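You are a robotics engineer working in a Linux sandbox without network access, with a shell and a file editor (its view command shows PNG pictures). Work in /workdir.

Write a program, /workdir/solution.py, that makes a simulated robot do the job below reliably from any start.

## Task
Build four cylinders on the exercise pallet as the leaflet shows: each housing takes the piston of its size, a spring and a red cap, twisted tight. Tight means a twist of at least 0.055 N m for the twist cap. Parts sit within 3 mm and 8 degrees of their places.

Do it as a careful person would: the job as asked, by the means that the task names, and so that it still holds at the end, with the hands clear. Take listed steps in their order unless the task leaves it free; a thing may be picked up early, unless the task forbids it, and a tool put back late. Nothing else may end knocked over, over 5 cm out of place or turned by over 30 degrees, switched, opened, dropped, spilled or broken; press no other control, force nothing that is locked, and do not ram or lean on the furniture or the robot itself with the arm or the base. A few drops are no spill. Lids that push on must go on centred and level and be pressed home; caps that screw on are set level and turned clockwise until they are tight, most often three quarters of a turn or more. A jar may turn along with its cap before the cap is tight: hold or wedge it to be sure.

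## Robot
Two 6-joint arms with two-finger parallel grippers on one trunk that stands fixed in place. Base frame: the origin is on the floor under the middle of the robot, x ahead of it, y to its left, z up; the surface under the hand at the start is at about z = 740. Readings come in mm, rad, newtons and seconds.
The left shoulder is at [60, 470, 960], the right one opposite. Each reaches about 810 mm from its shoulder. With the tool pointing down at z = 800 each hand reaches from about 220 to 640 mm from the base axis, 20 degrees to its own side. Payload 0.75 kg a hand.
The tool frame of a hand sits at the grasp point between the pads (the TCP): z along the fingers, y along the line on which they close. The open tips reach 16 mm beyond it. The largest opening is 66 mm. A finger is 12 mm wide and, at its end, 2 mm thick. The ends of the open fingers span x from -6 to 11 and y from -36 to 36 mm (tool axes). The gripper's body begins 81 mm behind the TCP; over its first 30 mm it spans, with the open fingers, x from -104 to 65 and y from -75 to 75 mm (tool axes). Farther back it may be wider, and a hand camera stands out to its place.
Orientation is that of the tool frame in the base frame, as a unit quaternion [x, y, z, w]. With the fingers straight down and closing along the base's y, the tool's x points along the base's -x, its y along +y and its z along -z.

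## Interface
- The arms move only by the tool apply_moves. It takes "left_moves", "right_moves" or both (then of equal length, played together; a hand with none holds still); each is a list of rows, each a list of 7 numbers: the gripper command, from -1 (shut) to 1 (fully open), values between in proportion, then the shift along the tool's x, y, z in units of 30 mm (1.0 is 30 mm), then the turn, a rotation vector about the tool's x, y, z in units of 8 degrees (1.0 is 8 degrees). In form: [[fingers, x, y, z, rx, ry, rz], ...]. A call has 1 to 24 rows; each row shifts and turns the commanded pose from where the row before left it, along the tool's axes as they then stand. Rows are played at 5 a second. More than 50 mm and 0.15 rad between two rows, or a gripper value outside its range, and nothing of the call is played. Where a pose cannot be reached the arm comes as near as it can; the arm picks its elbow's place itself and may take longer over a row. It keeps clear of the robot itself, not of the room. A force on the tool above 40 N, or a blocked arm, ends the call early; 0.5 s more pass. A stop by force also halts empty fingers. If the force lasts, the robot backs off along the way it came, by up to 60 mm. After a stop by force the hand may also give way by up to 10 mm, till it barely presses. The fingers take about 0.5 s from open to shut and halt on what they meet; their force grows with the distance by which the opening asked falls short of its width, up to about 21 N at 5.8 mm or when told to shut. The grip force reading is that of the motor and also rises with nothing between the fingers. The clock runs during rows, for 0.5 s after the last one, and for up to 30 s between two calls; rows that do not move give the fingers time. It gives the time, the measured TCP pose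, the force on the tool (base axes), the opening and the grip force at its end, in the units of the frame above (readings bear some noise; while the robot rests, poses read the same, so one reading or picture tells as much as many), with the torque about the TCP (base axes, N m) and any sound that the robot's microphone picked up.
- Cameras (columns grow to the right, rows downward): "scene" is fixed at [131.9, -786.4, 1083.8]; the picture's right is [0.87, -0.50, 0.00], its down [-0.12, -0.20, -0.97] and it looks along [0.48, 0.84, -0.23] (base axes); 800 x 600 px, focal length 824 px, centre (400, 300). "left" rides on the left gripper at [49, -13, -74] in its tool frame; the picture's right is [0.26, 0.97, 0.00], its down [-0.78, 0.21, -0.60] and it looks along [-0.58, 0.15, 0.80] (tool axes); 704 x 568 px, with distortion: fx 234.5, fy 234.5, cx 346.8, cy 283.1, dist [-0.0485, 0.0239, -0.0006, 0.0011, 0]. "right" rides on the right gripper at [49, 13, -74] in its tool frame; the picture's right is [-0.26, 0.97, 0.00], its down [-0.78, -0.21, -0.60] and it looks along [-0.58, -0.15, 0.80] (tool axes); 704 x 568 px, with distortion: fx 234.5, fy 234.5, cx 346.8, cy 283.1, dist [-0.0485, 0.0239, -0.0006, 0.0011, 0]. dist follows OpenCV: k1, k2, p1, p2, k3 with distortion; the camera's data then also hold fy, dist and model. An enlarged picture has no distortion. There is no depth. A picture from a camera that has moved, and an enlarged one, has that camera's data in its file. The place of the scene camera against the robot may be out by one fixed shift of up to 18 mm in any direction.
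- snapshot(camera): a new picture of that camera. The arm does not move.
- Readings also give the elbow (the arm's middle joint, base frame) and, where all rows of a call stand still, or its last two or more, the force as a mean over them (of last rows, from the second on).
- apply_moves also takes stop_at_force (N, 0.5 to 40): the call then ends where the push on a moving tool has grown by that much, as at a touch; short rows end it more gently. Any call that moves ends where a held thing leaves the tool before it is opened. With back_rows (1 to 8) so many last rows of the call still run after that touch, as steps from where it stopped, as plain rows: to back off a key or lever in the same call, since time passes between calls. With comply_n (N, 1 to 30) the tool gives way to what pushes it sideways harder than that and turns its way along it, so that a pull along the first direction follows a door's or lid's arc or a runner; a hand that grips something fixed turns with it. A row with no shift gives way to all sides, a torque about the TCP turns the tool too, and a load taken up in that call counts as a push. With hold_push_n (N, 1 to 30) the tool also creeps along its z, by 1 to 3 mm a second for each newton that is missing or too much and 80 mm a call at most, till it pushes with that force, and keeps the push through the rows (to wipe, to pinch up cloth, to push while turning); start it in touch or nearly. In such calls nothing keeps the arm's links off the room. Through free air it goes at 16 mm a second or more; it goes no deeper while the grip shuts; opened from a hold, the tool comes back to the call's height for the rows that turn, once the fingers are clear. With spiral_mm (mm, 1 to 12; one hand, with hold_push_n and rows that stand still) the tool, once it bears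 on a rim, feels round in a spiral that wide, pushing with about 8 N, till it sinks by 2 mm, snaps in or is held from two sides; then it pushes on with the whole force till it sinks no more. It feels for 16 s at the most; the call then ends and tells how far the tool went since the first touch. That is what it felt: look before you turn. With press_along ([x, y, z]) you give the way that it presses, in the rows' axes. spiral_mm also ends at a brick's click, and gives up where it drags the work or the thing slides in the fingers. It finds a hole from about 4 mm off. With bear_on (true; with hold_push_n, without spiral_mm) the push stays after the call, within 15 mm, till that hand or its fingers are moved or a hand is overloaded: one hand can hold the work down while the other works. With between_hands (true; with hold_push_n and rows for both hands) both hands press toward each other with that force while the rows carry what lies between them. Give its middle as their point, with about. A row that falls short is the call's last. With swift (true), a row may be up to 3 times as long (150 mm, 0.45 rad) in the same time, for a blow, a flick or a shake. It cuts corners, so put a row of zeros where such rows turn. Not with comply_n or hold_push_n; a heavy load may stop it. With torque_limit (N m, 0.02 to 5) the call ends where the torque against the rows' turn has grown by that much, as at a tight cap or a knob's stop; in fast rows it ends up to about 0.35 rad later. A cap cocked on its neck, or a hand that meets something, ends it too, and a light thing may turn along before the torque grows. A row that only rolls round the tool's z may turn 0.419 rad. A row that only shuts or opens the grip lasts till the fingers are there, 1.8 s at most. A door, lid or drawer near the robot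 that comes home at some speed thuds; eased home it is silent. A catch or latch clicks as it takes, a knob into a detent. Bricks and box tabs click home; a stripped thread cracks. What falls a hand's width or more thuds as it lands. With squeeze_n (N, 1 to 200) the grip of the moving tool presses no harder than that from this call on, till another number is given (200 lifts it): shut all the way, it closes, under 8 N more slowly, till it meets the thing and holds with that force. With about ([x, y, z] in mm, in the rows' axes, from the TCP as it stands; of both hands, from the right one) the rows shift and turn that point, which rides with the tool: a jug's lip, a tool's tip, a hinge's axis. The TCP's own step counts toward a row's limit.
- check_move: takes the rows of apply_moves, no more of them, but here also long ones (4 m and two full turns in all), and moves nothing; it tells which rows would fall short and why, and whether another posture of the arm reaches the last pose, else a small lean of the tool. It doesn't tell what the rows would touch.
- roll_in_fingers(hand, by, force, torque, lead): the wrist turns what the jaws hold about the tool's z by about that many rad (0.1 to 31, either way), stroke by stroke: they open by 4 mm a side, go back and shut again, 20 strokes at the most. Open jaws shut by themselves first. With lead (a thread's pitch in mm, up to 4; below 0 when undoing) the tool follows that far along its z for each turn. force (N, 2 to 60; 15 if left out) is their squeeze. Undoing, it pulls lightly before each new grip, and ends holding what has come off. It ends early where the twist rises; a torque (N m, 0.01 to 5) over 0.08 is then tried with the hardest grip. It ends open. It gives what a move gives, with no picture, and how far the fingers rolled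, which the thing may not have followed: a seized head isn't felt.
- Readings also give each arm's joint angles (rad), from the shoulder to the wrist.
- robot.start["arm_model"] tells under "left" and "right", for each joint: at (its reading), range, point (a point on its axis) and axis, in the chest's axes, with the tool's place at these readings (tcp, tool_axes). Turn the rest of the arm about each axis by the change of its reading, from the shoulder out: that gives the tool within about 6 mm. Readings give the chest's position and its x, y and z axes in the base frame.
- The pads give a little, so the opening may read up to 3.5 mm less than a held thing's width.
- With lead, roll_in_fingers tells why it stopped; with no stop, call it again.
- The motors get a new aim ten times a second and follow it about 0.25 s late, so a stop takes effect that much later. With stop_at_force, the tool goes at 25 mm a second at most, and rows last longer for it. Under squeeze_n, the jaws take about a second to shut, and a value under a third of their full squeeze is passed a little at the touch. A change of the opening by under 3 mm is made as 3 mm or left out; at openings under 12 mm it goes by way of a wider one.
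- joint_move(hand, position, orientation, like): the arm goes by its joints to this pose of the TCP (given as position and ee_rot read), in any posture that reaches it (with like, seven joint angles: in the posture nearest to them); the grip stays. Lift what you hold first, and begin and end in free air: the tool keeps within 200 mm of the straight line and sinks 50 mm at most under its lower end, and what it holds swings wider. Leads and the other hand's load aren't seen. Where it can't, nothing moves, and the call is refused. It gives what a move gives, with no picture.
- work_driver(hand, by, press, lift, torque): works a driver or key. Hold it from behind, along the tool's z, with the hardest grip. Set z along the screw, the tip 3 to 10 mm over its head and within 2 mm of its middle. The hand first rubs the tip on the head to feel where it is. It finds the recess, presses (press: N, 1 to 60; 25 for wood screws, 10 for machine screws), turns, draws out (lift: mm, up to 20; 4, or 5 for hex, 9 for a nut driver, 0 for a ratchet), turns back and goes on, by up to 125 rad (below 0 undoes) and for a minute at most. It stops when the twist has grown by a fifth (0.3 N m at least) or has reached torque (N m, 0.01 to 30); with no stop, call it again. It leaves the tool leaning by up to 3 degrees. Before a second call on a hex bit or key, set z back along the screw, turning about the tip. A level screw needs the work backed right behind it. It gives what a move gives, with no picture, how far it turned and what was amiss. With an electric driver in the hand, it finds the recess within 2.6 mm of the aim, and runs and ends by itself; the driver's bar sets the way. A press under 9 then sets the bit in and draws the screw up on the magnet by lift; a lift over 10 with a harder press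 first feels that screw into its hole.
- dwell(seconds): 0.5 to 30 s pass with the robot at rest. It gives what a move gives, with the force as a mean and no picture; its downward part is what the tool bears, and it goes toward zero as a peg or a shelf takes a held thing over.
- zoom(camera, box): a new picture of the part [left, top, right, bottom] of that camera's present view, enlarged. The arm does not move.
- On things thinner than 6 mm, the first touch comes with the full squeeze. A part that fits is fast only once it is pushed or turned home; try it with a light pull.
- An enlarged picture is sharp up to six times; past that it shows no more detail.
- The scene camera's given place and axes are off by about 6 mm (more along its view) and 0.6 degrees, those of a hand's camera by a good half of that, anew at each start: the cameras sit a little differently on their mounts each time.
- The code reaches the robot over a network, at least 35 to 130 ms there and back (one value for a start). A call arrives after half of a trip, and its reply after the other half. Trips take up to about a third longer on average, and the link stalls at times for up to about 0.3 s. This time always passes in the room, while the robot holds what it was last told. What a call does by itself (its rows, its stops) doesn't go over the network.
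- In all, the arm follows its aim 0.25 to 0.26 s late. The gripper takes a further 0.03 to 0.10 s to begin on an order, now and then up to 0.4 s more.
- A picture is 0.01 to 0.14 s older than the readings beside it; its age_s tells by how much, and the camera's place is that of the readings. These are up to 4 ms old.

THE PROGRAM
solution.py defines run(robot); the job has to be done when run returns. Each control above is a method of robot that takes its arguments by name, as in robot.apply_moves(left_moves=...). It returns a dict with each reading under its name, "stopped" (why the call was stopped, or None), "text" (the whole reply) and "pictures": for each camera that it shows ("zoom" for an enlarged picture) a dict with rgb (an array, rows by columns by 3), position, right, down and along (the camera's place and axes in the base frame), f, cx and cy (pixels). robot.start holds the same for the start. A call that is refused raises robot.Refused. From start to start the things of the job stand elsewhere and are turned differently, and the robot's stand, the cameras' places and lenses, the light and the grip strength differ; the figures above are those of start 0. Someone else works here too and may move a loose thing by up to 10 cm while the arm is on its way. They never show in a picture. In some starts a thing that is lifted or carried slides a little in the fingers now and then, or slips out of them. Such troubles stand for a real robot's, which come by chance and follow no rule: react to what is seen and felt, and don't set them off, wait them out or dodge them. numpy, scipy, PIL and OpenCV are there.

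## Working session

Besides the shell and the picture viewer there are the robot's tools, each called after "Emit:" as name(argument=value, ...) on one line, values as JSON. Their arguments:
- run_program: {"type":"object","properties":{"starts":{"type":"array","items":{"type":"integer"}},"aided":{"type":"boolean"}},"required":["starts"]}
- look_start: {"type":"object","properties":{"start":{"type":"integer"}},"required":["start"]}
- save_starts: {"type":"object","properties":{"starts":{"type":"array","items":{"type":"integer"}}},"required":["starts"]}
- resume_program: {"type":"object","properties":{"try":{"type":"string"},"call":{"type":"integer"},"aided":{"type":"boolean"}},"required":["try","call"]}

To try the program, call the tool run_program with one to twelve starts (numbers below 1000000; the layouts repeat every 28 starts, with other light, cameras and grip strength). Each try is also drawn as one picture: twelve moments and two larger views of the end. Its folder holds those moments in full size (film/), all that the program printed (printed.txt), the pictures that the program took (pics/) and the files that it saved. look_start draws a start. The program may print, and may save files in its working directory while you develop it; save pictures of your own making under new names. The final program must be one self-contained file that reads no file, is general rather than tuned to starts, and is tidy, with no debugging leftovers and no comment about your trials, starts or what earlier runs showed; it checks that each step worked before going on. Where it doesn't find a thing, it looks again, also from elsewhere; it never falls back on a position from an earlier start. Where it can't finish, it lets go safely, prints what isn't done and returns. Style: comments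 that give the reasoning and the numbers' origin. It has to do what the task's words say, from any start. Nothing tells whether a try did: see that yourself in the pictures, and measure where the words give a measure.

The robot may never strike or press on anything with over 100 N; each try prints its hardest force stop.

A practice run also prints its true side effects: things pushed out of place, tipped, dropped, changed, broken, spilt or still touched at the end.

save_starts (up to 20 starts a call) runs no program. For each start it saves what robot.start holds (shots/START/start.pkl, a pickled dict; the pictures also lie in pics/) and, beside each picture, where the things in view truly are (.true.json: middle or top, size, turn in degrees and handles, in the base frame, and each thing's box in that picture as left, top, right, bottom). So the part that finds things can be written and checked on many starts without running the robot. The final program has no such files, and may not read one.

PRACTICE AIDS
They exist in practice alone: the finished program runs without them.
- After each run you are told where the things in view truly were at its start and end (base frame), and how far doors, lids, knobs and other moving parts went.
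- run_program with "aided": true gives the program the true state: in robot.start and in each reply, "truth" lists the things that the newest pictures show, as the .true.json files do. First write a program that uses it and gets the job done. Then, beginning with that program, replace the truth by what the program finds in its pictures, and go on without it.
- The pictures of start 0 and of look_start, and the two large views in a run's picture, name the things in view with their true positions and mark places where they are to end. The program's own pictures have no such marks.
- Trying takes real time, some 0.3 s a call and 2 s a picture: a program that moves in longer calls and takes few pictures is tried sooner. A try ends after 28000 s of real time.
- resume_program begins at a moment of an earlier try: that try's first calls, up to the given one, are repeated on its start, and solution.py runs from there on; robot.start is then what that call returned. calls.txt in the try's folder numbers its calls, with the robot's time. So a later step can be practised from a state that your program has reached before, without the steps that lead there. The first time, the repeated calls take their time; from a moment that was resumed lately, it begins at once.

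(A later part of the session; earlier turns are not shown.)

```bash
cd /workdir; cat src/a_base.py src/b_vision.py
```

```text
import itertools
from dataclasses import dataclass
from functools import cache

import cv2
import numpy as np
from numpy.lib.stride_tricks import sliding_window_view
from scipy.optimize import least_squares
from scipy.spatial import ConvexHull
from scipy.spatial.transform import Rotation

# ---------------------------------------------------------------- geometry

UP = np.array([0.0, 0.0, 1.0])
DEG = np.pi / 180
norm = np.linalg.norm


def unit(v):
    v = np.asarray(v, float)
    return v / np.maximum(norm(v, axis=-1, keepdims=True), 1e-12)


def rot(v):
    """The rotation matrix of a rotation vector."""
    return cv2.Rodrigues(np.asarray(v, float))[0]


def rotvec(R):
    return Rotation.from_matrix(R).as_rotvec()


def angle(a, b):
    return np.arccos(np.clip(unit(a) @ unit(b), -1, 1))


def swing(a, b):
    """The least rotation that takes direction a to direction b."""
    return rot(unit(np.cross(a, b)) * angle(a, b))


def pose(R=np.eye(3), p=(0, 0, 0)):
    T = np.eye(4)
    T[:3, :3], T[:3, 3] = R, p
    return T


def inv(T):
    return pose(T[:3, :3].T, -T[:3, :3].T @ T[:3, 3])


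def apply(T, P):
    return np.asarray(P, float) @ T[:3, :3].T + T[:3, 3]


def shifted(T, d):
    return pose(T[:3, :3], T[:3, 3] + d)


def turned(T, R, about):
    return pose(R @ T[:3, :3], about + R @ (T[:3, 3] - about))


def level(az):
    return np.array([np.cos(az), np.sin(az), 0.0])


def between(A, B, t):
    """The pose a share t of the way from A to B."""
    return pose(A[:3, :3] @ rot(t * rotvec(A[:3, :3].T @ B[:3, :3])), A[:3, 3] + t * (B[:3, 3] - A[:3, 3]))


def apart(A, B):
    """The distance and the angle between two poses."""
    return norm(A[:3, 3] - B[:3, 3]), norm(rotvec(A[:3, :3].T @ B[:3, :3]))


# DEV-BEGIN
np.set_printoptions(precision=1, suppress=True, linewidth=200)
SHOWN = [0]
QUIET = [False]
ROBOT = [None]


def note(*a):
    with open("log.txt", "a") as f:
        print("#%d" % getattr(ROBOT[0], "n", 0), *[("%.2f" % x if isinstance(x, (float, np.floating)) else x) for x in a], file=f)


def show(v, items, name):
    if QUIET[0]:
        return
    im = v.rgb[:, :, ::-1].copy()
    for S, T in items:
        for u in v.outline(S, T)[1][::2]:
            cv2.circle(im, tuple(np.round(u * 16).astype(int)), 14, (255, 0, 255), -1, cv2.LINE_AA, 4)
    n = getattr(ROBOT[0], "n", 0)
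    cv2.imwrite(f"x{n:04d}_{name.replace(' ', '_')}.jpg", im, [cv2.IMWRITE_JPEG_QUALITY, 80])
    import pickle
    pickle.dump((v.f, v.centre, v.camera, v.table, v.covers, items), open(f"x{n:04d}.pkl", "wb")) if KEEP[0] else None


KEEP = [False]
# DEV-END
from a_base import *  # DEV
# ---------------------------------------------------------------- shapes
# A shape tells which of its edges a camera sees: points, tangents, and for
# each the direction in which the picture gets brighter (zero if unknown).


def ring(r, z, bright=0, centre=(0, 0), step=1.5):
    n = max(12, int(2 * np.pi * r / step))
    a = np.arange(n) * 2 * np.pi / n
    out = np.c_[np.cos(a), np.sin(a), np.zeros(n)]
    return np.c_[r * out + [*centre, z], np.cross(UP, out), bright * out]


def stroke(a, b, bright=(0, 0, 0), step=1.5):
    a, b = np.asarray(a, float), np.asarray(b, float)
    n = max(2, int(norm(b - a) / step))
    t = (np.arange(n)[:, None] + 0.5) / n
    return np.c_[a + t * (b - a), np.tile([*unit(b - a), *bright], (n, 1))]


class Turned:
    """A part of revolution, z up from its foot. Blocks are (r0, r1, z0, z1),
    rims (r, z, +1 if brighter outside), walls (r, z0, z1)."""
    freedom = 5

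    def __init__(self, blocks, rims, walls, step):
        self.walls, self.step = walls, step
        self.rims = np.concatenate([ring(*r, step=step) for r in rims])
        self.radius = max(b[1] for b in blocks)
        self.height = max(b[3] for b in blocks)
        solid = np.zeros((300, 240), np.uint8)  # 0.1 mm cells, z from -2
        for r0, r1, z0, z1 in blocks:
            solid[round(z0 * 10) + 20:round(z1 * 10) + 21, round(r0 * 10):round(r1 * 10) + 1] = 1
        self.solid = cv2.erode(solid, np.ones((5, 5), np.uint8))

    def hides(self, P, eye):
        d = unit(eye - P)
        mid = (([0, 0, self.height / 2] - P) * d).sum(1)
        reach = np.hypot(self.radius, self.height / 2)
        hidden = norm(P + d * np.maximum(mid, 0)[:, None] - [0, 0, self.height / 2], axis=1) < reach
        t = np.maximum(mid[hidden, None] + np.arange(-reach, reach, 0.7), 0.5)
        X = P[hidden, None] + d[hidden, None] * t[..., None]
        i = np.clip(X[..., 2] * 10 + 20.5, 0, 299).astype(int)
        j = np.minimum(np.hypot(X[..., 0], X[..., 1]) * 10 + 0.5, 239).astype(int)
        hidden[hidden] = self.solid[i, j].any(1)
        return hidden

    def edges(self, eye):
        E = [self.rims]
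        for (r, z0, z1), s in itertools.product(self.walls, (1, -1)):
            a = np.arctan2(eye[1], eye[0]) + s * np.arccos(min(1, r / np.hypot(*eye[:2])))
            E.append(stroke(r * level(a) + z0 * UP, r * level(a) + z1 * UP, step=self.step))
        E = np.concatenate(E)
        return E[~self.hides(E[:, :3], eye)]


class Convex:
    """A convex solid, darker than what lies behind it."""

    def __init__(self, corners):
        self.corners = np.array(corners, float)
        self.faces = np.unique(ConvexHull(self.corners).equations.round(6), axis=0)

    def hides(self, P, eye, margin=0.6):
        a = P @ self.faces[:, :3].T + self.faces[:, 3] - margin
        b = self.faces[:, :3] @ eye + self.faces[:, 3] - margin
        t = a / np.where(a == b, 1e-9, a - b)
        enter = np.where(a > 0, t, 0).max(1)
        leave = np.where(b > 0, t, 1).min(1)
        return (enter < leave) & ~((a > 0) & (b > 0)).any(1)


def finger_corners(side, width, length):
    """The hand's frame has the tool's axes and its origin midway between the
    fingertips. A fingertip is 10 x 1.5 mm; the slopes of its four faces were
    measured in the hand cameras' pictures."""
    return [[x, side * (width / 2 + y), -d] for d in (0, length)
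            for x in (-5.05 - 0.343 * d, 5.05 + 0.193 * d)
            for y in (0.14 + 0.093 * d, 1.68 + 0.463 * d)]


class Fingers:
    freedom = 3

    def __init__(self, width):
        self.width = width
        self.solids = []
        for s in (1, -1):
            self.solids.append(Convex(finger_corners(s, width, 60)))
            self.solids.append(Convex([[x, s * (width / 2 + y), z] for x, z in
                                       ((-22, -46), (14, -46), (-32, -62), (25, -58), (-32, -100), (25, -100))
                                       for y in (7, 28)]))

    def hides(self, P, eye):
        return np.any([c.hides(P, eye) for c in self.solids], 0)

    def edges(self, eye):
        E = []
        for s in (1, -1):
            C = np.array(finger_corners(s, self.width, 25))
            ray = C - eye
            side = np.cross(ray.mean(0), [0, 1, 0])
            flat = np.c_[ray[:, 1], ray @ unit(side)] / (ray @ unit(ray.mean(0)))[:, None]
            hull = ConvexHull(flat).vertices
            for i, j in zip(hull, np.roll(hull, 1)):
                if min(i, j) < 4:  # corners 4 to 7 are only where the model ends
                    out = unit(np.cross(ray[i], ray[j]))
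                    E.append(stroke(C[i], C[j], out * np.sign(out @ (C[i] - C.mean(0))), 0.8))
        return np.concatenate(E)


class Coil:
    """The spring: black wire, so both of its outlines are dark inside."""
    freedom = 6
    radius, height, wire = 7.0, 17.45, 0.45

    def __init__(self):
        turn = np.linspace(0, 5.47, 164)
        z = np.interp(turn, [0, 0.72, 4.75, 5.47], [0.45, 1.03, 16.42, 17.0])  # its ends are wound close
        self.line = np.c_[6.55 * np.cos(2 * np.pi * turn), 6.55 * np.sin(2 * np.pi * turn), z]
        self.along = unit(np.gradient(self.line, axis=0))

    def hides(self, P, eye):
        return np.zeros(len(P), bool)

    def edges(self, eye):
        out = unit(np.cross(self.along, self.line - eye))
        return np.concatenate([np.c_[self.line + s * self.wire * out, self.along, s * out] for s in (1, -1)])


# ---------------------------------------------------------------- pictures


class View:
    """A picture, with its camera's pose (right, down, along as x, y, z) and the
    colour that this camera gives the table."""

    def __init__(self, picture, camera, table):
        self.rgb, self.camera, self.table = picture["rgb"], camera, table
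        self.f = picture["f"]
        self.centre = np.array([picture["cx"], picture["cy"]]) - 0.5
        if np.any(picture.get("dist", 0)):
            K = np.array([[self.f, 0, self.centre[0]], [0, picture["fy"], self.centre[1]], [0, 0, 1]])
            flat = K.copy()
            flat[1, 1] = self.f
            self.rgb = cv2.undistort(self.rgb, K, np.array(picture["dist"]), None, flat)
        # The square root evens out the grain between dark and bright parts.
        self.root = np.sqrt(self.rgb.astype(np.float32) + 8)
        self.smooth = cv2.GaussianBlur(self.root, (0, 0), 0.8)
        self.covers = []  # (shape, pose) of things that may stand in the way
        self.maps = {}

    @property
    def eye(self):
        return self.camera[:3, 3]

    def pixel(self, P):
        d = (P - self.eye) @ self.camera[:3, :3]
        return self.centre + self.f * d[..., :2] / np.maximum(d[..., 2:], 1.0)

    def ray(self, uv):
        xy = (np.asarray(uv, float) - self.centre) / self.f
        return np.concatenate([xy, np.ones_like(xy[..., :1])], -1) @ self.camera[:3, :3].T

    def depth(self, p):
        return (p - self.eye) @ self.camera[:3, 2]

    def sample(self, image, uv):
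        uv = uv.astype(np.float32)
        return cv2.remap(image, uv[..., 0], uv[..., 1], cv2.INTER_LINEAR, borderMode=cv2.BORDER_REPLICATE)

    def shows(self, P):
        uv = self.pixel(P)
        seen = (uv > 3).all(1) & (uv < np.array(self.rgb.shape[1::-1]) - 4).all(1) & (self.depth(P) > 15)
        for shape, T in self.covers:
            if seen.any():
                back = inv(T)
                seen[seen] = ~shape.hides(apply(back, P[seen]), apply(back, self.eye))
        return seen

    def outline(self, shape, T, every=1):
        """The visible edges: points, pixels, normals and signs of contrast."""
        E = shape.edges(apply(inv(T), self.eye))[::every]
        P = apply(T, E[:, :3])
        seen = self.shows(P)
        E, P = E[seen], P[seen]
        uv = self.pixel(P)
        t = unit(self.pixel(P + 0.05 * E[:, 3:6] @ T[:3, :3].T) - uv)
        n = np.c_[-t[:, 1], t[:, 0]]
        sign = np.sign(((self.pixel(P + 0.05 * E[:, 6:] @ T[:3, :3].T) - uv) * n).sum(1))
        return P, uv, n, sign

    def edge_maps(self, scale, pad):
        """How well an edge fits at each pixel of the shrunk picture: 16
        directions of rising brightness, then 8 of any change of colour."""
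        if (scale, pad) not in self.maps:
            im = cv2.resize(self.root, None, fx=scale, fy=scale, interpolation=cv2.INTER_AREA)
            im = cv2.GaussianBlur(im, (0, 0), 0.6)
            gx, gy = (cv2.Sobel(im, cv2.CV_32F, *k, scale=0.125) for k in ((1, 0), (0, 1)))
            whole = (gx ** 2 + gy ** 2).mean(2) + 1e-6
            maps = []
            for k in range(24):
                g = gx * np.cos(k * np.pi / 8) + gy * np.sin(k * np.pi / 8)
                g = np.maximum(g.mean(2), 0) ** 2 if k < 16 else (g ** 2).mean(2)
                m = (255 * g / (g + 0.04) * (g / whole) ** 3).astype(np.uint8)
                m = cv2.blur(cv2.dilate(m, np.ones((2, 2), np.uint8), anchor=(0, 0)), (2, 2))
                maps.append(np.pad(m, pad))
            self.maps[scale, pad] = np.array(maps)
        return self.maps[scale, pad]

    def search(self, shape, guesses, reach, grain, keep=6):
        """Slide each guessed pose over the picture by up to reach mm, in steps
        of about grain mm; the best (score, pose) pairs."""
        per_mm = self.f / max(self.depth(guesses[0][:3, 3]), 30)
        scale = min(1.0, round(1 / (grain * per_mm), 2))
        r = int(reach * per_mm * scale) + 1
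        windows = sliding_window_view(self.edge_maps(scale, r + 1), (2 * r + 1,) * 2, (1, 2))
        found = []
        for T in guesses:
            P, uv, n, sign = self.outline(shape, T, 2)
            if len(P) < 15:
                continue
            way = np.round(np.arctan2(n[:, 1], n[:, 0]) / (np.pi / 8)).astype(int)
            way = np.where(sign == 0, 16 + way % 8, (way + 8 * (sign < 0)) % 16)
            u, v = np.round((uv + 0.5) * scale + 0.5).astype(int).T
            score = windows[way, v, u].sum(0, dtype=np.uint32)
            dv, du = np.unravel_index(score.argmax(), score.shape)
            mid = P.mean(0)
            now, then = self.ray(self.pixel(mid)), self.ray(self.pixel(mid) + np.array([du - r, dv - r]) / scale)
            found.append((score.max() / 255 / (len(P) + 10), shifted(T, (then - now) * self.depth(mid))))
        return sorted(found, key=lambda f: -f[0])[:keep]

    def refine(self, shape, T, spans=(8, 5, 3, 2), freedom=None):
        """Pull the shape's edges onto the picture's, looking ever fewer pixels
        to each side. Gives the share of its edges that were found, and the pose."""
        free = freedom or shape.freedom
        score = 0.0
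        for span in spans:
            P, uv, n, sign = self.outline(shape, T)
            if len(P) < 15:
                return 0.0, T
            o = np.arange(-1.5 * span - 1, 1.5 * span + 1.1, 0.5)
            line = uv[:, None] + n[:, None] * o[:, None]
            along = np.c_[n[:, 1], -n[:, 0]][:, None]
            profile = sum(self.sample(self.smooth, line + k * along) for k in (-1.5, 0, 1.5)) / 3
            step = profile[:, 2:] - profile[:, :-2]
            g = np.where(sign[:, None] == 0, np.sqrt((step ** 2).mean(2)), sign[:, None] * step.mean(2))
            before, here, after = g[:, :-2], g[:, 1:-1], g[:, 2:]
            peak = np.maximum(here - 0.04, 0) ** 2 * (here > before) * (here >= after)
            strength = peak / (peak + 0.1 ** 2)
            place = o[2:-2] + np.clip(0.25 * (before - after) / np.minimum(before - 2 * here + after, -1e-6), -0.25, 0.25)
            J = np.stack([((self.pixel(P + 0.01 * d) - uv) * n).sum(1) * 100 for d in np.eye(3)], 1)
            mid = P.mean(0)
            J = np.c_[J, np.cross(P - mid, J) @ T[:3, :3]][:, :free]
            if free == 5:  # a part of revolution must tip about a point of its axis
                mid = T[:3, 3] + T[:3, 2] * ((mid - T[:3, 3]) @ T[:3, 2])
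                J[:, 3:] = (np.cross(P - mid, J[:, :3]) @ T[:3, :3])[:, :2]
            x, rows = np.zeros(free), np.arange(len(P))
            for _ in range(6):
                miss = place - (J @ x)[:, None]
                weight = strength * np.exp(-0.5 * (miss / (0.55 * span)) ** 2)
                best = weight.argmax(1)
                w, miss = weight[rows, best], miss[rows, best]
                x += np.linalg.solve((J.T * w) @ J + np.diag([0.05] * 3 + [10.0] * 3)[:free, :free], (J.T * w) @ miss)
            x = np.r_[x, np.zeros(6 - free)]
            T = shifted(turned(T, rot(T[:3, :3] @ x[3:]), mid), x[:3])
            score = w.sum() / (len(w) + 10)
            self.last = P, uv, n, miss, w  # DEV
        return score, T

    def find(self, shape, guesses, reach, grain, keep=6, freedom=None):
        rough = [self.refine(shape, T, (10, 7, 4), freedom) for _, T in self.search(shape, guesses, reach, grain, keep)]
        fine = [self.refine(shape, T, (4, 3, 2), freedom) for _, T in sorted(rough, key=lambda f: -f[0])[:3]]
        return max(fine, key=lambda f: f[0], default=(0.0, guesses[0]))

    def at_depths(self, guesses, mid, steps):
        """The guesses moved along the line of sight by these many mm."""
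        return [shifted(T, d * unit(apply(T, mid) - self.eye)) for T in guesses for d in steps]
```

```bash
cd /workdir; cat src/c_parts.py src/d_arm.py
```

```text
from b_vision import *  # DEV
# ---------------------------------------------------------------- the things
# All sizes are in mm and were measured by fitting outlines to enlarged pictures.

TABLE, BOARD, PLATE, POCKET = 740.0, 748.0, 792.7, 3.85
POCKETS = {"far left": (56, 34.1), "far right": (56, -34.1), "near left": (-56, 34.1), "near right": (-56, -34.1)}


class Pallet:
    """The top plate, seen from its middle: pockets, centre hole, outline, label."""
    freedom = 6

    def __init__(self):
        E = [ring(2.75, 0, 1, step=0.7)]
        for c in POCKETS.values():
            E += [ring(21.75, 0, -1, c), ring(20.7, 0, 1, c)]
        L, W, cut = 83.1, 57.2, 11
        C = [(L, W - cut, 0), (L - cut, W, 0), (cut - L, W, 0), (-L, W - cut, 0)]
        C += [(-x, -y, 0) for x, y, _ in C]
        E += [stroke(a, b, step=2.5) for a, b in zip(C, C[1:] + C[:1])]
        C = np.array([(-22.65, -57.1, 0), (28, -57.1, 0), (28, -41.1, 0), (-22.65, -41.1, 0)])
        E += [stroke(a, b, np.cross(UP, unit(b - a))) for a, b in zip(C, np.roll(C, -1, 0))]
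        self.top = np.concatenate(E)
        self.floors = [(ring(20.6, -POCKET, 0, c), c) for c in POCKETS.values()]

    def edges(self, eye):
        E = [self.top]
        for F, c in self.floors:
            d = eye - F[:, :3]
            E.append(F[norm(F[:, :2] - d[:, :2] * F[:, 2:3] / d[:, 2:] - c, axis=1) < 20.2])
        return np.concatenate(E)


@dataclass(eq=False)
class Kind:
    name: str  # its colour, then what it is
    shape: object
    hull: list  # cylinders (r, z0, z1) that enclose it
    tilts: tuple  # the ways it can rest: (degrees, number of directions)
    spot: float  # the radius of the patch of colour that it makes from above
    grain: float  # the step in which it is sought in a picture
    grip: float  # the height on its axis at which the fingertips take it
    past: float  # how far they reach past the axis
    width: float  # what lies between them then
    mouth: float  # the height of its foot over the pocket's floor as it begins to go in
    seat: float  # that height when it is home
    sink: float  # how far in it must be to be let go
    dip: float  # it goes in with its outer edge first, tipped by this angle
    squeeze: float = 200

    def __post_init__(self):
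        self.middle = UP * self.shape.height / 2
        self.skin = np.concatenate([ring(r, z, step=6)[:, :3] for r, z0, z1 in self.hull for z in (z0, z1)])
        self.bulk = Convex(self.skin + 1.5 * unit(self.skin - self.middle))


def housing(colour, bore):
    shape = Turned([(17.35, 20, 0.65, 24.15), (17.35, 19.4, 0, 25), (bore, 12.3, 0, 24), (0, 20, 0.65, 4)],
                   [(20, 0.65, 0), (20, 24.15, 0), (19.4, 25, 0), (17.35, 25, 1), (12.3, 24, -1), (bore, 24, 1)],
                   [(20, 0.65, 24.15)], 1.5)
    return Kind(colour + " housing", shape, [(20, 0, 25)], ((0, 1), (20, 8), (90, 12)), spot=18, grain=1.0,
                grip=15, past=2, width=40, mouth=POCKET, seat=0, sink=2.2, dip=4 * DEG)


def piston(colour, r):
    shape = Turned([(0, r, 0.5, 3.95), (0, 4.27, 0, 23.8), (0, 3.7, 0, 24.4)],
                   [(r, 0.5, 0), (r, 3.95, 0), (4.27, 23.8, 0), (1.9, 24.4, 1), (4.27, 3.95, 0)],
                   [(r, 0.5, 3.95), (4.27, 3.95, 23.8)], 0.9)
    return Kind(colour + " piston", shape, [(r, 0, 4), (4.3, 4, 24.4)], ((0, 1), (27, 10), (102, 30)), spot=6, grain=0.7,
                grip=17, past=2, width=8.5, mouth=24, seat=2.95, sink=5, dip=8 * DEG)


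PALLET = Pallet()
GREEN, YELLOW, SILVER = housing("green", 10.8), housing("yellow", 10.8), housing("silver", 8.5)
BLUE, BRASS = piston("blue", 9.75), piston("brass", 7.8)
SPRING = Kind("black spring", Coil(), [(7, 0, 17.45)], ((0, 1), (90, 19)), spot=6, grain=0.5,
              grip=11.5, past=2, width=14, mouth=24, seat=6.4, sink=2.5, dip=0, squeeze=8)
CAP = Kind("red cap", Turned([(4.9, 20, 4.4, 7.2), (5.2, 19.2, 4.4, 8), (4.9, 14, 0, 7.2)],
                             [(20, 4.4, 0), (20, 7.2, 0), (4.9, 7.4, 1)], [(20, 4.4, 7.2)], 1.5),
           [(16, 0, 4.4), (20, 4.4, 8)], ((0, 1), (18, 6)), spot=18, grain=1.0,
           grip=5, past=0, width=40, mouth=25, seat=21.95, sink=1.8, dip=5 * DEG)
KINDS = GREEN, YELLOW, SILVER, CAP, BLUE, BRASS, SPRING  # the large ones first

# What the leaflet shows in each pocket, in the order of its steps. The far
# pockets come first, so that no hand has to reach over a part just set in.
LEAFLET = {"far left": (SILVER, BRASS, SPRING, CAP), "far right": (YELLOW, BLUE, SPRING, CAP),
           "near left": (GREEN, BLUE, SPRING, CAP), "near right": (GREEN, BLUE, SPRING, CAP)}


def tipped(T, mid, tilts):
    """T, tipped about its point mid by each (degrees, number of directions)."""
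    return [turned(T, rot(T[:3, :3] @ level(2 * np.pi * k / n) * t * DEG), apply(T, mid))
            for t, n in tilts for k in range(n)]
from c_parts import *  # DEV
# ---------------------------------------------------------------- the arms
# Lengths as robot.start["arm_model"] gives them. All six joints are counted
# here alike for both arms: three about z, three about y.

SHOULDER = {"left": np.array([60.0, 470, 960]), "right": np.array([60.0, -470, 960])}
UPPER, FORE, WRIST = np.array([59.55, 0, 300]), 300.0, 199.7
TIP = pose(p=(2.5, 0, 16))  # the hand's frame in the tool's
# The joints' ranges, less the ends where the elbow or the wrist is straight.
LOW = np.array([-3.0, -1.75, 0.48, -3.0, 0.25, -3.0])
HIGH = np.array([3.0, 1.18, 3.0, 3.0, 2.15, 3.0])
# A joint moves only once its aim leads it by its band of friction (rad), and
# bears a load by leading further (N m per rad). Both are from the readings.
BAND = np.array([2.0, 17, 10.5, 3.5, 3.5, 3.5]) / 1000
STIFFNESS = np.array([67.0, 235, 270, 15, 122, 10])


def about_y(a):
    return np.array([[np.cos(a), 0, np.sin(a)], [0, 1, 0], [-np.sin(a), 0, np.cos(a)]])


def about_z(a):
    return np.array([[np.cos(a), -np.sin(a), 0], [np.sin(a), np.cos(a), 0], [0, 0, 1]])


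def forward(side, q):
    A = about_z(q[0]) @ about_y(q[1])
    B = A @ about_y(q[2])
    R = B @ about_z(q[3]) @ about_y(q[4]) @ about_z(q[5])
    return pose(R, SHOULDER[side] + A @ UPPER + B[:, 2] * FORE + R[:, 2] * WRIST)


def inverse(side, T):
    """The joints for a pose of the tool; out of reach, the elbow is straight."""
    w = T[:3, 3] - T[:3, 2] * WRIST - SHOULDER[side]
    upper, kink = norm(UPPER), np.arctan2(UPPER[0], UPPER[2])
    bend = np.arccos(np.clip((w @ w - upper ** 2 - FORE ** 2) / (2 * upper * FORE), -1, 1))
    az = np.arctan2(w[1], w[0])
    lift = np.arctan2(np.hypot(*w[:2]), w[2]) - np.arctan2(FORE * np.sin(bend), upper + FORE * np.cos(bend))
    M = (about_z(az) @ about_y(lift + bend)).T @ T[:3, :3]
    return np.array([az, lift - kink, bend + kink, np.arctan2(M[1, 2], M[0, 2]),
                     np.arccos(np.clip(M[2, 2], -1, 1)), np.arctan2(M[2, 1], -M[2, 0])])


def leaning(az, lean, roll=0.0):
    """Axes of a hand that points down, leaning toward az, its camera below."""
    return about_z(az) @ about_y(np.pi - lean) @ about_z(roll)


def camera_of(picture):
    axes = np.c_[picture["right"], picture["down"], picture["along"]]
    return pose(Rotation.from_matrix(axes).as_matrix(), picture["position"])


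class Mishap(Exception):
    """Something went wrong that another try may mend."""


class Arm:
    def __init__(self, robot, side):
        self.robot, self.side = robot, side
        self.errors = np.zeros(12)  # joint offsets, turn of the camera, shift of the shoulder
        self.read(robot.start)
        self.lens = {k: v for k, v in robot.start["pictures"][side].items() if k != "rgb"}
        self.size = np.array(robot.start["pictures"][side]["rgb"].shape[1::-1], float)
        self.given_mount = inv(self.hand) @ camera_of(self.lens)
        self.aim, self.opening = forward(side, self.q), 66.0
        self.sag = np.array([0, -0.012, 0, 0, -0.002, 0])  # the middle of each band, learnt as it goes
        self.way = np.zeros(6)  # the way each joint last moved
        self.home = pose(leaning(0, 0), [330, 0.7 * SHOULDER[side][1], 900])
        self.table = np.full(3, 128.0)  # the table's colour in its camera
        self.held = None  # the part in the fingers, its pose in the hand's frame

    def read(self, reply):
        """The joints are worked out from the tool's pose, which reads finer than they do."""
        R = Rotation.from_quat(reply[self.side + "_ee_rot"]).as_matrix()
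        self.q = inverse(self.side, pose(R, reply[self.side + "_position"]))
        self.width = reply[self.side + "_width"]
        self.reply = reply

    def hand_at(self, q, errors=None):
        e = self.errors if errors is None else errors
        return shifted(forward(self.side, q + e[:6]), e[9:]) @ TIP

    def mount(self, errors=None):
        return pose(rot((self.errors if errors is None else errors)[6:9])) @ self.given_mount

    @property
    def hand(self):
        return self.hand_at(self.q)

    def joints(self, H):
        return inverse(self.side, shifted(H @ inv(TIP), -self.errors[9:])) - self.errors[:6]

    def reaches(self, H):
        q = self.joints(H)
        return (q > LOW).all() and (q < HIGH).all()

    def bearing(self, p):
        """The azimuth of a point, seen from the shoulder."""
        return np.arctan2(p[1] - SHOULDER[self.side][1], p[0] - SHOULDER[self.side][0])

    def slant(self, p, outward=0.6):
        """A way down to p, per mm of height, on which waist, shoulder and elbow
        all keep moving, so that none rests somewhere within its band."""
        return outward * (level(self.bearing(p)) + level(self.bearing(p) + np.pi / 2) / 3) - UP

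    def play(self, aims, **options):
        """Send the tool's commanded pose through these poses, a row to each."""
        rows = []
        for T in aims:
            d, a = apart(self.aim, T)
            n = int(max(d / 48, a / 0.14)) + 1  # a row's limits are 50 mm and 0.15 rad
            for P in [between(self.aim, T, (k + 1) / n) for k in range(n)]:
                step = inv(self.aim) @ P
                row = self.opening / 33 - 1, *step[:3, 3] / 30, *rotvec(step[:3, :3]) / (8 * DEG)
                rows.append([float(x) for x in row])
                self.aim = P
        for k in range(0, len(rows), 24):
            self.read(self.robot.apply_moves(**{self.side + "_moves": rows[k:k + 24]}, **options))
            if self.reply["stopped"]:  # the commanded pose is then the measured one
                self.aim, self.way = forward(self.side, self.q), np.zeros(6)
                raise Mishap(self.reply["stopped"])

    def follow(self, path):
        """Lead the joints along a path of readings."""
        aims, last = [], self.q
        for q in path:
            moving = abs(q - last) > 0.0009
            self.way = np.where(moving, np.sign(q - last), self.way)
            last = np.where(moving, q, last)
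            aims.append(forward(self.side, q + self.sag + self.way * BAND))
        self.play(aims + aims[-1:])
        if abs(path[-1] - self.q).max() > 0.035: note("LAG", self.side, (path[-1] - self.q) * 1e3, self.q)  # DEV
        self.sag += 0.15 * np.clip(path[-1] - self.q, -0.02, 0.02)

    def arc(self, q, lift=0.0):
        """Joints on the way to q, easing in and out at 5 rows a second. The
        shoulder rises by lift (rad) first, and comes down last."""
        d, a = apart(self.hand, self.hand_at(q))
        n = int(max(d / 30, a / 0.09, abs(q - self.q).max() / 0.12) + 25 * lift) + 2
        t = np.linspace(0, 1, n + 1)[1:, None]
        along = (1 - np.cos(np.pi * t)) / 2
        if lift:
            along = (1 - np.cos(np.pi * np.clip(1.25 * t - 0.125, 0, 1))) / 2
        return list(self.q + (q - self.q) * along - lift * np.sin(np.pi * t) * np.eye(6)[1])

    def line(self, A, B, step):
        """Joints on the straight way from A to B, step mm apart."""
        d, a = apart(A, B)
        n = int(max(d / step, a / 0.06)) + 1
        return [self.joints(between(A, B, (k + 1) / n)) for k in range(n)]

    def glide(self, H, step=6.0):
        self.follow(self.line(self.hand, H, step))

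    def rise(self, height):
        self.glide(shifted(self.hand, UP * height), 5)

    def shift(self, d, step=3.0):
        """Shift the command alone: the wrist's aims then pick up no noise."""
        n = int(norm(d) / step) + 1
        self.play([shifted(self.aim, np.multiply(d, (k + 1) / n)) for k in range(n)])

    def home_in(self, H, way, sideways, height, point=(0, 0, 0)):
        """Bring a point of the hand down the way to where H has it. A small correcting step would leave
        some joints stuck and jerk others, so after a miss it backs off and comes
        down again with its command corrected. True once it is within bounds."""
        ends = []

        def missing():
            return apply(self.hand, point) - apply(H, point)

        if missing()[2] > 10:
            self.glide(shifted(H, -10 * way))
        for _ in range(7):
            ends.append(self.aim[:3, 3] - missing())
            end = pose(self.aim[:3, :3], np.mean(ends[-2:] if len(ends) > 2 else ends[-1:], 0))
            aims = [shifted(end, -way * h) for h in (14, 10, 6.5, 3.5, 1.2, 0)]
            if missing()[2] > 6:
                aims = aims[2:]
            else:  # each joint's aim has to cross its band before the joint turns back
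                now = inverse(self.side, self.aim)
                back = inverse(self.side, aims[0]) - now
                slack = np.clip(4 * back, -2 * BAND, 2 * BAND) - [0, 0.004, 0, 0, 0, 0]
                aims = [forward(self.side, now + slack + back * t) for t in (0.3, 0.7, 1)] + aims
            self.play(aims)
            miss = missing()
            note("    home", miss @ about_z(self.bearing(H[:3, 3])))  # DEV
            if norm(miss[:2]) < sideways and abs(miss[2]) < height:
                return True
        return False

    def bearing_down(self, H, force, onward=None):
        """The aim at which the hand stands at H and presses straight down with
        this force, its joints on the point of moving toward the pose onward."""
        q = self.joints(H)
        lever = np.array([H[2, 3] - self.hand_at(q + 1e-4 * e)[2, 3] for e in np.eye(6)]) * 10  # in m
        way = 0 if onward is None else np.clip((self.joints(onward) - q) / 0.002, -1, 1)
        return forward(self.side, q + self.sag + way * np.minimum(BAND, 0.008) + force * lever / STIFFNESS)

    def fingers(self, opening, squeeze=200):
        self.opening = min(opening, 66.0)
        self.play([self.aim] * 3, squeeze_n=squeeze)

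    def look(self, point=None, half=None):
        """A picture; given a point, enlarged to half mm on each side of it."""
        if point is None:
            picture = self.robot.snapshot(camera=self.side)["pictures"][self.side]
        else:
            L = self.lens
            d = apply(inv(self.hand @ self.mount()), point)
            across = unit(np.cross([0, 1, 0], d))
            rim = [d + s * half * v for v in (across, unit(np.cross(d, across))) for s in (1, -1)]
            K = np.array([[L["f"], 0, L["cx"]], [0, L["fy"], L["cy"]], [0, 0, 1]])
            uv = cv2.projectPoints(np.array(rim), np.zeros(3), np.zeros(3), K, np.array(L["dist"]))[0][:, 0]
            box = self.size * np.clip((np.ptp(uv, axis=0) / self.size).max(), 1 / 6, 0.99)  # sharp up to six times
            corner = np.clip((uv.min(0) + uv.max(0) - box) / 2, 0, self.size - box - 0.01)
            picture = self.robot.zoom(camera=self.side, box=[float(x) for x in (*corner, *corner + box)])["pictures"]["zoom"]
        view = View(picture, self.hand @ self.mount(), self.table)
        view.covers = [(Fingers(self.width), self.hand)]
        return view
```

```bash
cd /workdir; cat src/e_room.py src/f_finding.py src/g_calibration.py
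```

```text
from d_arm import *  # DEV
# ---------------------------------------------------------------- keeping clear

# The pallet in its holder, as three boxes: half length, half width and top.
HOLDER = ((105, 82, 753), (100, 75, 775), (84, 58, PLATE))


@cache
def hand_points(width):
    """Points on the hand's skin. Past the fingers, the sizes are those given
    for the gripper's body and seen in the scene camera's pictures, with 3 mm to spare."""
    P = []
    for side, d in itertools.product((1, -1), (0, 3, 6, 10, 15, 21, 28, 36, 46, 60)):
        C = np.array(finger_corners(side, width, d)[4:])
        P += [*C, *(C[:2] + C[2:]) / 2]
    for xs, half, zs in (((33, 65), 31, (-73, -104)),  # the camera
                         ((-33, 28), 78, (-94, -127)),  # the rails
                         ((-109, -70), 28, (-119, -165)),  # the bracket across from the camera
                         ((-35, 35), 35, (-170, -250))):  # the wrist
        P += itertools.product(xs, np.linspace(-half, half, 7), zs)
    return np.array(P, float)


def outside(flat, height):
    """The distance from a prism, given those from its wall and from its ends."""
    return np.hypot(np.maximum(flat, 0), np.maximum(height, 0)) + np.minimum(np.maximum(flat, height), 0)


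class Part:
    def __init__(self, kind, T):
        self.kind, self.pose = kind, T
        self.gaps = None  # mm by mm round it, the distance from the board and the hoses
        self.failed = []  # the hand's poses in grasps that came to nothing

    @property
    def middle(self):
        return apply(self.pose, self.kind.middle)

    @property
    def lowest(self):
        return apply(self.pose, self.kind.skin)[:, 2].min()

    def distance(self, P):
        Q = apply(inv(self.pose), P)
        r = np.hypot(Q[:, 0], Q[:, 1])
        return np.min([outside(r - R, np.maximum(z0 - Q[:, 2], Q[:, 2] - z1)) for R, z0, z1 in self.kind.hull])

    def headroom(self, P):
        """The least distance of these points from the low things round it.
        Off its map there may be a plug, 10 mm high, anywhere."""
        if self.gaps is None:
            return np.inf
        cell = np.round(P[:, :2] - self.middle[:2]).astype(int) + len(self.gaps) // 2
        mapped = ((cell >= 0) & (cell < len(self.gaps))).all(1)
        flat = np.where(mapped, self.gaps[tuple(np.where(mapped, cell.T, 0))], -30)
        return outside(flat, P[:, 2] - np.where(mapped, BOARD, TABLE + 10)).min()


class Room:
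    """What the hands must keep clear of."""

    def __init__(self):
        self.pallet = None
        self.loose = []
        self.built = {pocket: [] for pocket in POCKETS}

    @property
    def parts(self):
        return sum(self.built.values(), self.loose)

    def floor(self, pocket):
        return apply(self.pallet, [*POCKETS[pocket], -POCKET])

    def fixtures(self, P):
        """The distance of each point from the holder and the leaflet."""
        Q = apply(inv(self.pallet), P)
        gaps = [outside((abs(Q[:, :2]) - [length, width]).max(1), P[:, 2] - top) for length, width, top in HOLDER]
        # The leaflet stands 190 mm or more behind the pallet's middle and leans back by 30 degrees.
        front = (190 - Q[:, 0]) * np.cos(30 * DEG) + (P[:, 2] - TABLE) * np.sin(30 * DEG)
        return np.min(gaps + [outside(abs(Q[:, 1]) - 200, front)], 0)

    def clearance(self, P, spare=()):
        """The least distance of these points from all but the spared parts."""
        gaps = [P[:, 2].min() - TABLE, self.fixtures(P).min()]
        gaps += [part.distance(P) for part in self.parts
                 if part not in spare and norm(P - part.middle, axis=1).min() < 50]
        return min(gaps)

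    def covers(self, spare=()):
        """The parts that may hide others in a picture."""
        return [(part.kind.shape, part.pose) for part in self.parts if part not in spare]
from e_room import *  # DEV
# ---------------------------------------------------------------- finding parts


def disc(r):
    a = np.arange(-int(r), int(r) + 1)
    return (np.hypot(*np.meshgrid(a, a)) <= r).astype(np.uint8)


def mean_in(mask, r):
    return cv2.filter2D(mask.astype(np.float32), -1, disc(r) / disc(r).sum())


def colours(rgb, table):
    """Which pixels have which colour. Each is taken relative to the bare table,
    which cancels the camera's cast; the bounds lie in the gaps between the
    clusters that the things form in log(red/green) and log(blue/green)."""
    red, green, blue = np.moveaxis(np.log((rgb + 6.0) / (table + 6.0)), -1, 0)
    a, b, light = red - green, blue - green, (red + green + blue) / 3
    return {"green": (a < -0.3) & (b < -0.1), "blue": b > 0.38, "red": a > 0.85,
            "yellow": (b < -0.6) & (a > 0.1), "brass": (b < -0.48) & (a > 0.1),
            "silver": (abs(a - 0.19) < 0.12) & (abs(b - 0.07) < 0.13) & (light > -0.6),
            "table": (np.hypot(a, b) < 0.14) & (light > -0.9), "light": light}


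class Ground:
    """A picture laid flat at the height of its middle, a cell to the mm."""

    def __init__(self, view, middle, half):
        steps = np.arange(-half, half + 1.0)
        self.points = middle + np.stack(np.meshgrid(steps, steps, [0], indexing="ij"), -1)[:, :, 0]
        self.seen = view.shows(self.points.reshape(-1, 3)).reshape(len(steps), -1)
        blur = 0.3 * view.f / view.depth(middle)
        self.rgb = view.sample(cv2.GaussianBlur(view.rgb, (0, 0), blur), view.pixel(self.points))
        self.seen &= self.rgb.any(-1)  # the corners that undistorting leaves empty
        self.colour = colours(self.rgb, view.table)

    def shows(self, p, r):
        """Whether all within r of p is in the picture."""
        near = norm(self.points - p, axis=-1) < r
        return near.sum() > 3 * r * r and self.seen[near].all()

    def spots(self, kind):
        """Patches of the kind's colour and size as (score, point), the clearest first."""
        colour = self.colour
        if kind is SPRING:  # the ground shows through it: it is only darker than what is round it
            light = colour["light"].astype(np.float32)
            mask = cv2.morphologyEx(light, cv2.MORPH_CLOSE, disc(11)) - light > 0.22
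            mask &= mean_in(colour["blue"] | colour["green"] | colour["brass"] | colour["red"], 3) < 0.1
        else:
            mask = colour[kind.name.split()[0]]
        mask, r = mask & self.seen, kind.spot
        near, far = 1.3 * r + 6, 1.3 * r + 12
        around = (mean_in(mask, far) * far ** 2 - mean_in(mask, near) * near ** 2) / (far ** 2 - near ** 2)
        score = cv2.GaussianBlur(mean_in(mask, r) - around, (0, 0), 2)
        peaks = (score == cv2.dilate(score, disc(r + 5))) & (score > 0.3) & (mean_in(self.seen, r + 4) > 0.97)
        return sorted(zip(score[peaks], self.points[peaks]), key=lambda spot: -spot[0])

    def gaps(self):
        """For each cell, how far it is from the board or anything else on the table."""
        taken = (mean_in(self.seen & ~self.colour["table"], 1.5) > 0.6).astype(np.uint8)
        return cv2.distanceTransform(1 - taken, cv2.DIST_L2, 3).clip(0, 30) - cv2.distanceTransform(taken, cv2.DIST_L2, 3).clip(0, 30)


def sight(view, kind, T, reach, tilts, depth):
    """Fit a part within reach mm of pose T, and depth mm nearer or farther."""
    guesses = tipped(T, kind.middle, tilts)
    if kind is SPRING:
        guesses = [G @ pose(about_z(k * np.pi / 3)) for G in guesses for k in range(6)]
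    score, T = view.find(kind.shape, view.at_depths(guesses, kind.middle, (-depth, 0, depth)), reach, kind.grain)
    return score * tinted(view, kind, T), T


def tinted(view, kind, T):
    """Whether the picture has the kind's colour where the part would be."""
    P = view.outline(kind.shape, T)[0]
    if kind is SPRING or not len(P):
        return True
    inside = view.pixel(P + 0.15 * (apply(T, kind.middle) - P))
    return colours(view.sample(view.rgb, inside[None]), view.table)[kind.name.split()[0]].mean() > 0.3
from f_finding import *  # DEV
# ---------------------------------------------------------------- calibration
# The readings are degrees away from the truth. The errors behave like fixed
# offsets of the joints, so a few looks at the pallet find them for this start.


class Unfinished(Exception):
    """The job cannot go on."""


def viewpoint(arm, p):
    """A pose from which the camera looks down on p from 240 mm, clear of the fingers."""
    for lean in range(10, 50, 5):
        R = leaning(arm.bearing(p), lean * DEG)
        H = pose(R, p - R @ (arm.mount()[:3, 3] + 240 * about_y(-7 * DEG)[:, 2]))
        if arm.reaches(H):
            return H
    return None


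def sweep(arm, H):
    arm.follow(arm.arc(arm.joints(H)))


def see_own_fingers(arm):
    """Find where the camera sits against the fingertips."""
    offsets = []
    for opening in (20, 40, 30, 50):
        arm.fingers(opening)
        view = arm.look(arm.hand[:3, 3], 52)
        view.covers = []
        guesses = view.at_depths([arm.hand], np.zeros(3), np.arange(-12, 13, 2))
        score, T = view.find(Fingers(arm.width), guesses, 15, 0.4)
        note("fingers", arm.side, score, (inv(arm.hand) @ T)[:3, 3])  # DEV
        if score > 0.5:
            offsets.append((inv(arm.hand) @ T)[:3, 3])
        if len(offsets) == 2:
            arm.given_mount = shifted(arm.given_mount, -np.mean(offsets, 0))
            return arm.fingers(66)
    raise Unfinished(f"the {arm.side} camera does not show its fingers")


def see_table(arm):
    """Take the colour of the bare table under the hand."""
    ground = Ground(arm.look(), np.array([*arm.hand[:2, 3], TABLE]), 60)
    arm.table = np.median(ground.rgb[ground.seen], 0)


def seek_pallet(view, T, reach):
    """Fit the pallet near T, allowing for an arm that is not yet calibrated."""
    guesses = [G for turn in range(-9, 10, 3) for dz in (-10, 0, 10)
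               for G in tipped(shifted(T @ pose(about_z(turn * DEG)), UP * dz), np.zeros(3), ((0, 1), (4, 3)))]
    return view.find(PALLET, guesses, reach, 1.5, keep=8)


def find_pallet(arm):
    """Look down on the table in front of the trunk, from the middle outward.
    Gives the picture that shows the pallet, and its pose."""
    for x, y in itertools.product((520, 420, 620), (40, 150, -70)):
        H = viewpoint(arm, np.array([x, y, TABLE + 25]))
        if H is not None:
            sweep(arm, H)
            view = arm.look([x, y, PLATE], 150)
            score, T = seek_pallet(view, pose(p=(x, y, PLATE)), 80)
            note("pallet", score, T[:3, 3], rotvec(T[:3, :3]) / DEG)  # DEV
            if score > 0.55:
                return view, T
    raise Unfinished(f"the {arm.side} camera did not find the pallet")


def adjust(arms, sightings, pallet):
    """Choose both arms' errors and the pallet's place so that all sightings
    (arm, joints, pallet in the camera's frame) agree. Gives the pallet's pose."""
    spread = np.r_[[3 * DEG] * 3, [6 * DEG] * 3, [DEG] * 3, [3.0] * 3]  # of the errors, weighed against 1 mm

    def pallet_at(x):
        return pose(about_z(x[26]), [x[24], x[25], PLATE])

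    def misses(x):
        out = [x[:12] / spread, x[12:24] / spread]
        for arm, q, seen in sightings:
            errors = x[12 * arms.index(arm):][:12]
            H = arm.hand_at(q, errors)
            off = pallet_at(x) @ inv(H @ arm.mount(errors) @ seen)
            out += [apply(off, H[:3, 3]) - H[:3, 3], 2.5 * rotvec(off[:3, :3]) / DEG]
        return np.concatenate(out)

    start = np.r_[arms[0].errors, arms[1].errors, pallet[:2, 3], np.arctan2(pallet[1, 0], pallet[0, 0])]
    fit = least_squares(misses, start, loss="soft_l1", x_scale="jac")
    arms[0].errors, arms[1].errors = fit.x[:12], fit.x[12:24]
    adjust.rms = np.sqrt(np.mean(fit.fun[24:] ** 2))  # DEV
    return pallet_at(fit.x)


def calibrate(arms):
    """Gives the pallet's pose. The first arm ends at home, the second over the pallet."""
    for arm in arms:
        sweep(arm, arm.home)
        see_table(arm)
        see_own_fingers(arm)
    sightings = []
    for arm in arms:
        view, T = find_pallet(arm)
        sightings.append((arm, arm.q, inv(view.camera) @ T))
        pallet, count = adjust(arms, sightings, T), 0
        # Turn, lean and roll in degrees, and height: each works other joints.
        for turn, lean, roll, height in ((0, 25, 35, 70), (0, 25, -35, 70), (-30, 42, 0, 60), (30, 42, 0, 60),
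                                         (0, 30, 0, 60), (15, 35, 15, 80), (-15, 35, -15, 80)):
            R = leaning(arm.bearing(pallet[:3, 3]) + turn * DEG, lean * DEG, roll * DEG)
            H = pose(R, pallet[:3, 3] - R @ [15, 0, height / np.cos(lean * DEG)])
            if count < 4 and arm.reaches(H):
                sweep(arm, H)
                view = arm.look(pallet[:3, 3], 100)
                score, T = view.find(PALLET, [pallet], 15, 1.0)
                if score < 0.65:
                    score, T = seek_pallet(view, pallet, 30)
                note("pallet", arm.side, score, T[:3, 3], rotvec(T[:3, :3]) / DEG)  # DEV
                if score > 0.55:
                    sightings.append((arm, arm.q, inv(view.camera) @ T))
                    pallet, count = adjust(arms, sightings, pallet), count + 1
        if count < 3:
            raise Unfinished(f"the {arm.side} camera did not make out the pallet")
        if arm is arms[0]:
            sweep(arm, arm.home)
    note("calibrated", adjust.rms, pallet[:3, 3], np.arctan2(pallet[1, 0], pallet[0, 0]) / DEG, [a.errors[:9] / DEG for a in arms])  # DEV
    return pallet
```

```bash
cd /workdir; cat src/h_planning.py devrun.py
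```

```text
from g_calibration import *  # DEV
# ---------------------------------------------------------------- planning
# The fingers always close across a part's axis. What counts then is the pitch,
# the angle between the hand and that axis: it is the hand's lean once the part
# is upright, and the far pockets are within reach only with a good lean.

STAGES = ((-175, 0), (-175, 70), (-175, -70), (-230, 0))  # bare table that both arms reach, from the pallet


@dataclass
class Grasp:
    cost: float
    arm: Arm
    hand: np.ndarray
    way: np.ndarray  # the way in, per mm of height
    opening: float


def gripping(kind, turn, pitch, past):
    """The hand's pose in the part's frame."""
    R = leaning(turn, pitch)
    return pose(R, UP * kind.grip + R[:, 2] * past)


def carrying(X, foot, az, tilt):
    """The hand's pose that puts the foot of a part held as X there, its top tipped toward az."""
    R = swing(X[:3, 2], UP)
    R = about_z(az) @ about_y(tilt) @ about_z(np.pi / 2 - np.arctan2(R[1, 1], R[0, 1])) @ R
    return pose(R, foot - R @ X[:3, 3])


def strain(arm, H):
    """A cost for a pose: the forearm's roll is the softest joint, and near a
    straight wrist or elbow small steps take large turns."""
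    q = arm.joints(H)
    return 1.2 * abs(q[3]) + 10 * max(0, 0.45 - q[4]) + 6 * max(0, 0.7 - q[2])


def reaches_along(arm, H, way):
    return all(arm.reaches(shifted(H, -way * back)) for back in (-3, 40))


def way_in(room, arm, kind, X, pocket):
    """The best (cost, azimuth of the hand) for setting in a part held as X; None if there is none."""
    floor, options = room.floor(pocket), []
    for turn in np.arange(-70, 71, 10) * DEG:
        az = arm.bearing(floor) + turn
        H = carrying(X, floor + UP * (kind.mouth - kind.sink), az, kind.dip)
        lean = np.arccos(-H[2, 2]) / DEG  # past 50 degrees the camera is too low to see into the housing
        if lean < 50 and reaches_along(arm, H, arm.slant(floor)):
            options.append((2 * abs(turn) + strain(arm, H) + 0.4 * max(0, lean - 40), az, H))
    for cost, az, H in sorted(options, key=lambda option: option[0]):
        if room.clearance(apply(H, hand_points(kind.width + 14)), room.built[pocket]) > 3:
            return cost, az
    return None


def frames(part):
    """The part's frame with its y level; for a spring, with either end as its top."""
    axis = part.pose[:3, 2]
    for z in (axis, -axis) if part.kind is SPRING else (axis,):
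        y = unit(np.cross(UP, z)) if abs(z[2]) < 0.9999 else np.array([0, 1.0, 0])
        yield pose(np.c_[np.cross(y, z), y, z], part.middle - z * part.kind.middle[2])


def approach(room, arm, part, H):
    """The best way in and opening for the hand's pose H, as a Grasp; None if it would hit something."""
    p, best = H[:3, 3], None
    ways = arm.slant(p), arm.slant(p, 0.3), H[:3, 2] / -H[2, 2], -UP
    for (i, way), (j, spare) in itertools.product(enumerate(ways), enumerate((16, 11, 7))):
        cost = 0.4 * i + 0.6 * j
        if (best and cost >= best.cost) or not reaches_along(arm, H, way):
            continue
        P = apply(H, hand_points(part.kind.width + spare))
        P = np.concatenate([P - way * back for back in (0, 4, 8, 13, 19, 27, 38)])
        hard, soft = room.clearance(P, [part]), part.headroom(P)
        own = part.distance(P)
        # The edge of the board or a hose only nudges a finger aside.
        cost += 2.5 * max(0, 4 - hard) + 1.5 * max(0, 3 - soft) + 1.5 * max(0, 3.5 - own)
        if hard > 1 and soft > -4 and own > 1 and (not best or cost < best.cost):
            best = Grasp(cost, arm, H, way, part.kind.width + spare)
    return best


def plan(room, arms, part, pocket):
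    """The best grasp on a part that is meant for this pocket; None if there is none."""
    kind, options, pitches = part.kind, [], range(10, 111, 5)
    for arm in arms:
        # Straight in if it can be, and with some degrees to spare; else by way of
        # the table, where a part can be stood up, or at the least turned round.
        direct = {pitch: way_in(room, arm, kind, inv(gripping(kind, 0, pitch * DEG, kind.past)), pocket)
                  for pitch in pitches if pitch < 60}
        onward = {pitch: direct[pitch][0] + 1.5 * sum(not direct.get(pitch + d) for d in (-5, 5)) if direct.get(pitch)
                  else 12 + 0.2 * max(0, pitch - 55) if pitch <= 70 else 22 for pitch in pitches}
        for F, turn, pitch in itertools.product(frames(part), range(0, 360, 15), pitches):
            H = F @ gripping(kind, turn * DEG, pitch * DEG, kind.past)
            lean = np.arccos(-H[2, 2])
            if abs(F[2, 2]) < 0.5:  # on a lying part, a leaning fingertip reaches low enough with its corner
                H = F @ gripping(kind, turn * DEG, pitch * DEG, kind.past * (1 - np.sin(lean)))
            if lean < 53 * DEG and abs(H[2, 1]) < 0.35 and arm.reaches(H):
                again = sum(apart(H, failed)[1] < 25 * DEG for failed in part.failed)
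                cost = onward[pitch] + strain(arm, H) + 8 * abs(H[2, 1]) + 2 * abs(lean - 22 * DEG) + 5 * again
                options.append((cost, arm, H))
    best = None
    for cost, arm, H in sorted(options, key=lambda option: option[0]):
        if best and cost >= best.cost:
            break
        grasp = approach(room, arm, part, H)
        if grasp and (not best or grasp.cost + cost < best.cost):
            best = grasp
            best.cost += cost
    return best


def way_down(room, arms, arm, pocket):
    """The hand's pose that sets the held part down on the table for a better
    grasp: on its foot, or so nearly that it rights itself, or else lying."""
    kind, X = arm.held.kind, arm.held.pose
    stages = [apply(room.pallet, [x, y, TABLE - PLATE]) for x, y in STAGES]
    stage = max(stages, key=lambda p: min([110] + [norm(part.middle - p) for part in room.loose]))
    for tilt in (0, 6, 12, 18, kind.tilts[-1][0]):
        options = []
        for az in np.arange(0, 360, 20) * DEG:
            H = carrying(X, stage, az, tilt * DEG)
            H = shifted(H, UP * (TABLE - Part(kind, H @ X).lowest))
            if reaches_along(arm, H, -UP) and room.clearance(apply(H, hand_points(kind.width + 14))) > 1.5:
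                cost = strain(arm, H)
                if tilt > 45:
                    grasp = plan(room, arms, Part(kind, H @ X), pocket)
                    cost += grasp.cost if grasp else 99
                options.append((cost, H))
        if options:
            return min(options, key=lambda option: option[0])[1]
    return None
# dev harness
import sys; sys.path.insert(0,'/workdir/src')
import pickle,os,glob,json,time,traceback
import a_base
from i_job import *
import c_parts
TIMES=[]
class Counted:
    def __init__(s,robot,n=0): s.__dict__.update(r=robot,n=n,start=robot.start,Refused=robot.Refused)
    def __getattr__(s,name):
        if name.startswith('__'): raise AttributeError(name)
        def f(**k):
            s.n+=1; t=time.time(); r=getattr(s.r,name)(**k); rows=len(k.get('left_moves',k.get('right_moves',[])))
            TIMES.append((name,rows,time.time()-t,len(r.get('pictures',{}))))
            if r.get('stopped'): note('STOPPED',r['stopped'])
            if r.get('sound'): note('SOUND',r['sound'])
            return r
        return f
    def __getstate__(s): return {'n':s.n}
    def __setstate__(s,d): s.__dict__.update(d)
class Stop(BaseException): pass
class Pk(pickle.Pickler):
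    def persistent_id(s,o): return o.name if isinstance(o,Kind) else None
class Un(pickle.Unpickler):
    def persistent_load(s,n): return [k for k in KINDS if k.name==n][0]
STOP=[None]; T0=time.time()
def checkpoint(job,name):
    rb=job.arms[0].robot
    for a in job.arms: a.reply={k:v for k,v in a.reply.items() if k!='pictures'}
    with open(f"ck_{name.replace(' ','_')}.pkl",'wb') as f: Pk(f).dump(job)
    note('=====',name,'t',int(job.arm.reply['time_s']),'real',int(time.time()-T0))
    if STOP[0] and name.startswith(STOP[0]): raise Stop()
Job.checkpoint=checkpoint
def load(path):
    return Un(open(path if path.startswith('/') else '/workdir/runs/'+path,'rb')).load()
def start_no(): return int(os.getcwd().split('start')[-1].split('_')[0])
def main(robot,resume=None,stop=None,work=None):
    STOP[0]=stop
    if resume:
        job=load(resume); rb=job.arms[0].robot; rb.__dict__.update(r=robot,start=robot.start,Refused=robot.Refused)
    else:
        rb=Counted(robot); job=Job(rb)
    a_base.ROBOT[0]=rb
    try:
        (work or Job.work)(job); print('DONE')
    except Stop: print('stop')
    except Exception:
        e=traceback.format_exc(); note(e); print(e[-400:])
    for n in {t[0] for t in TIMES}: note(n,len([t for t in TIMES if t[0]==n]),'rows',sum(t[1] for t in TIMES if t[0]==n),'time',sum(t[2] for t in TIMES if t[0]==n))
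    note('cpu',time.process_time())
    print('calls',rb.n,'real',int(time.time()-T0))
```

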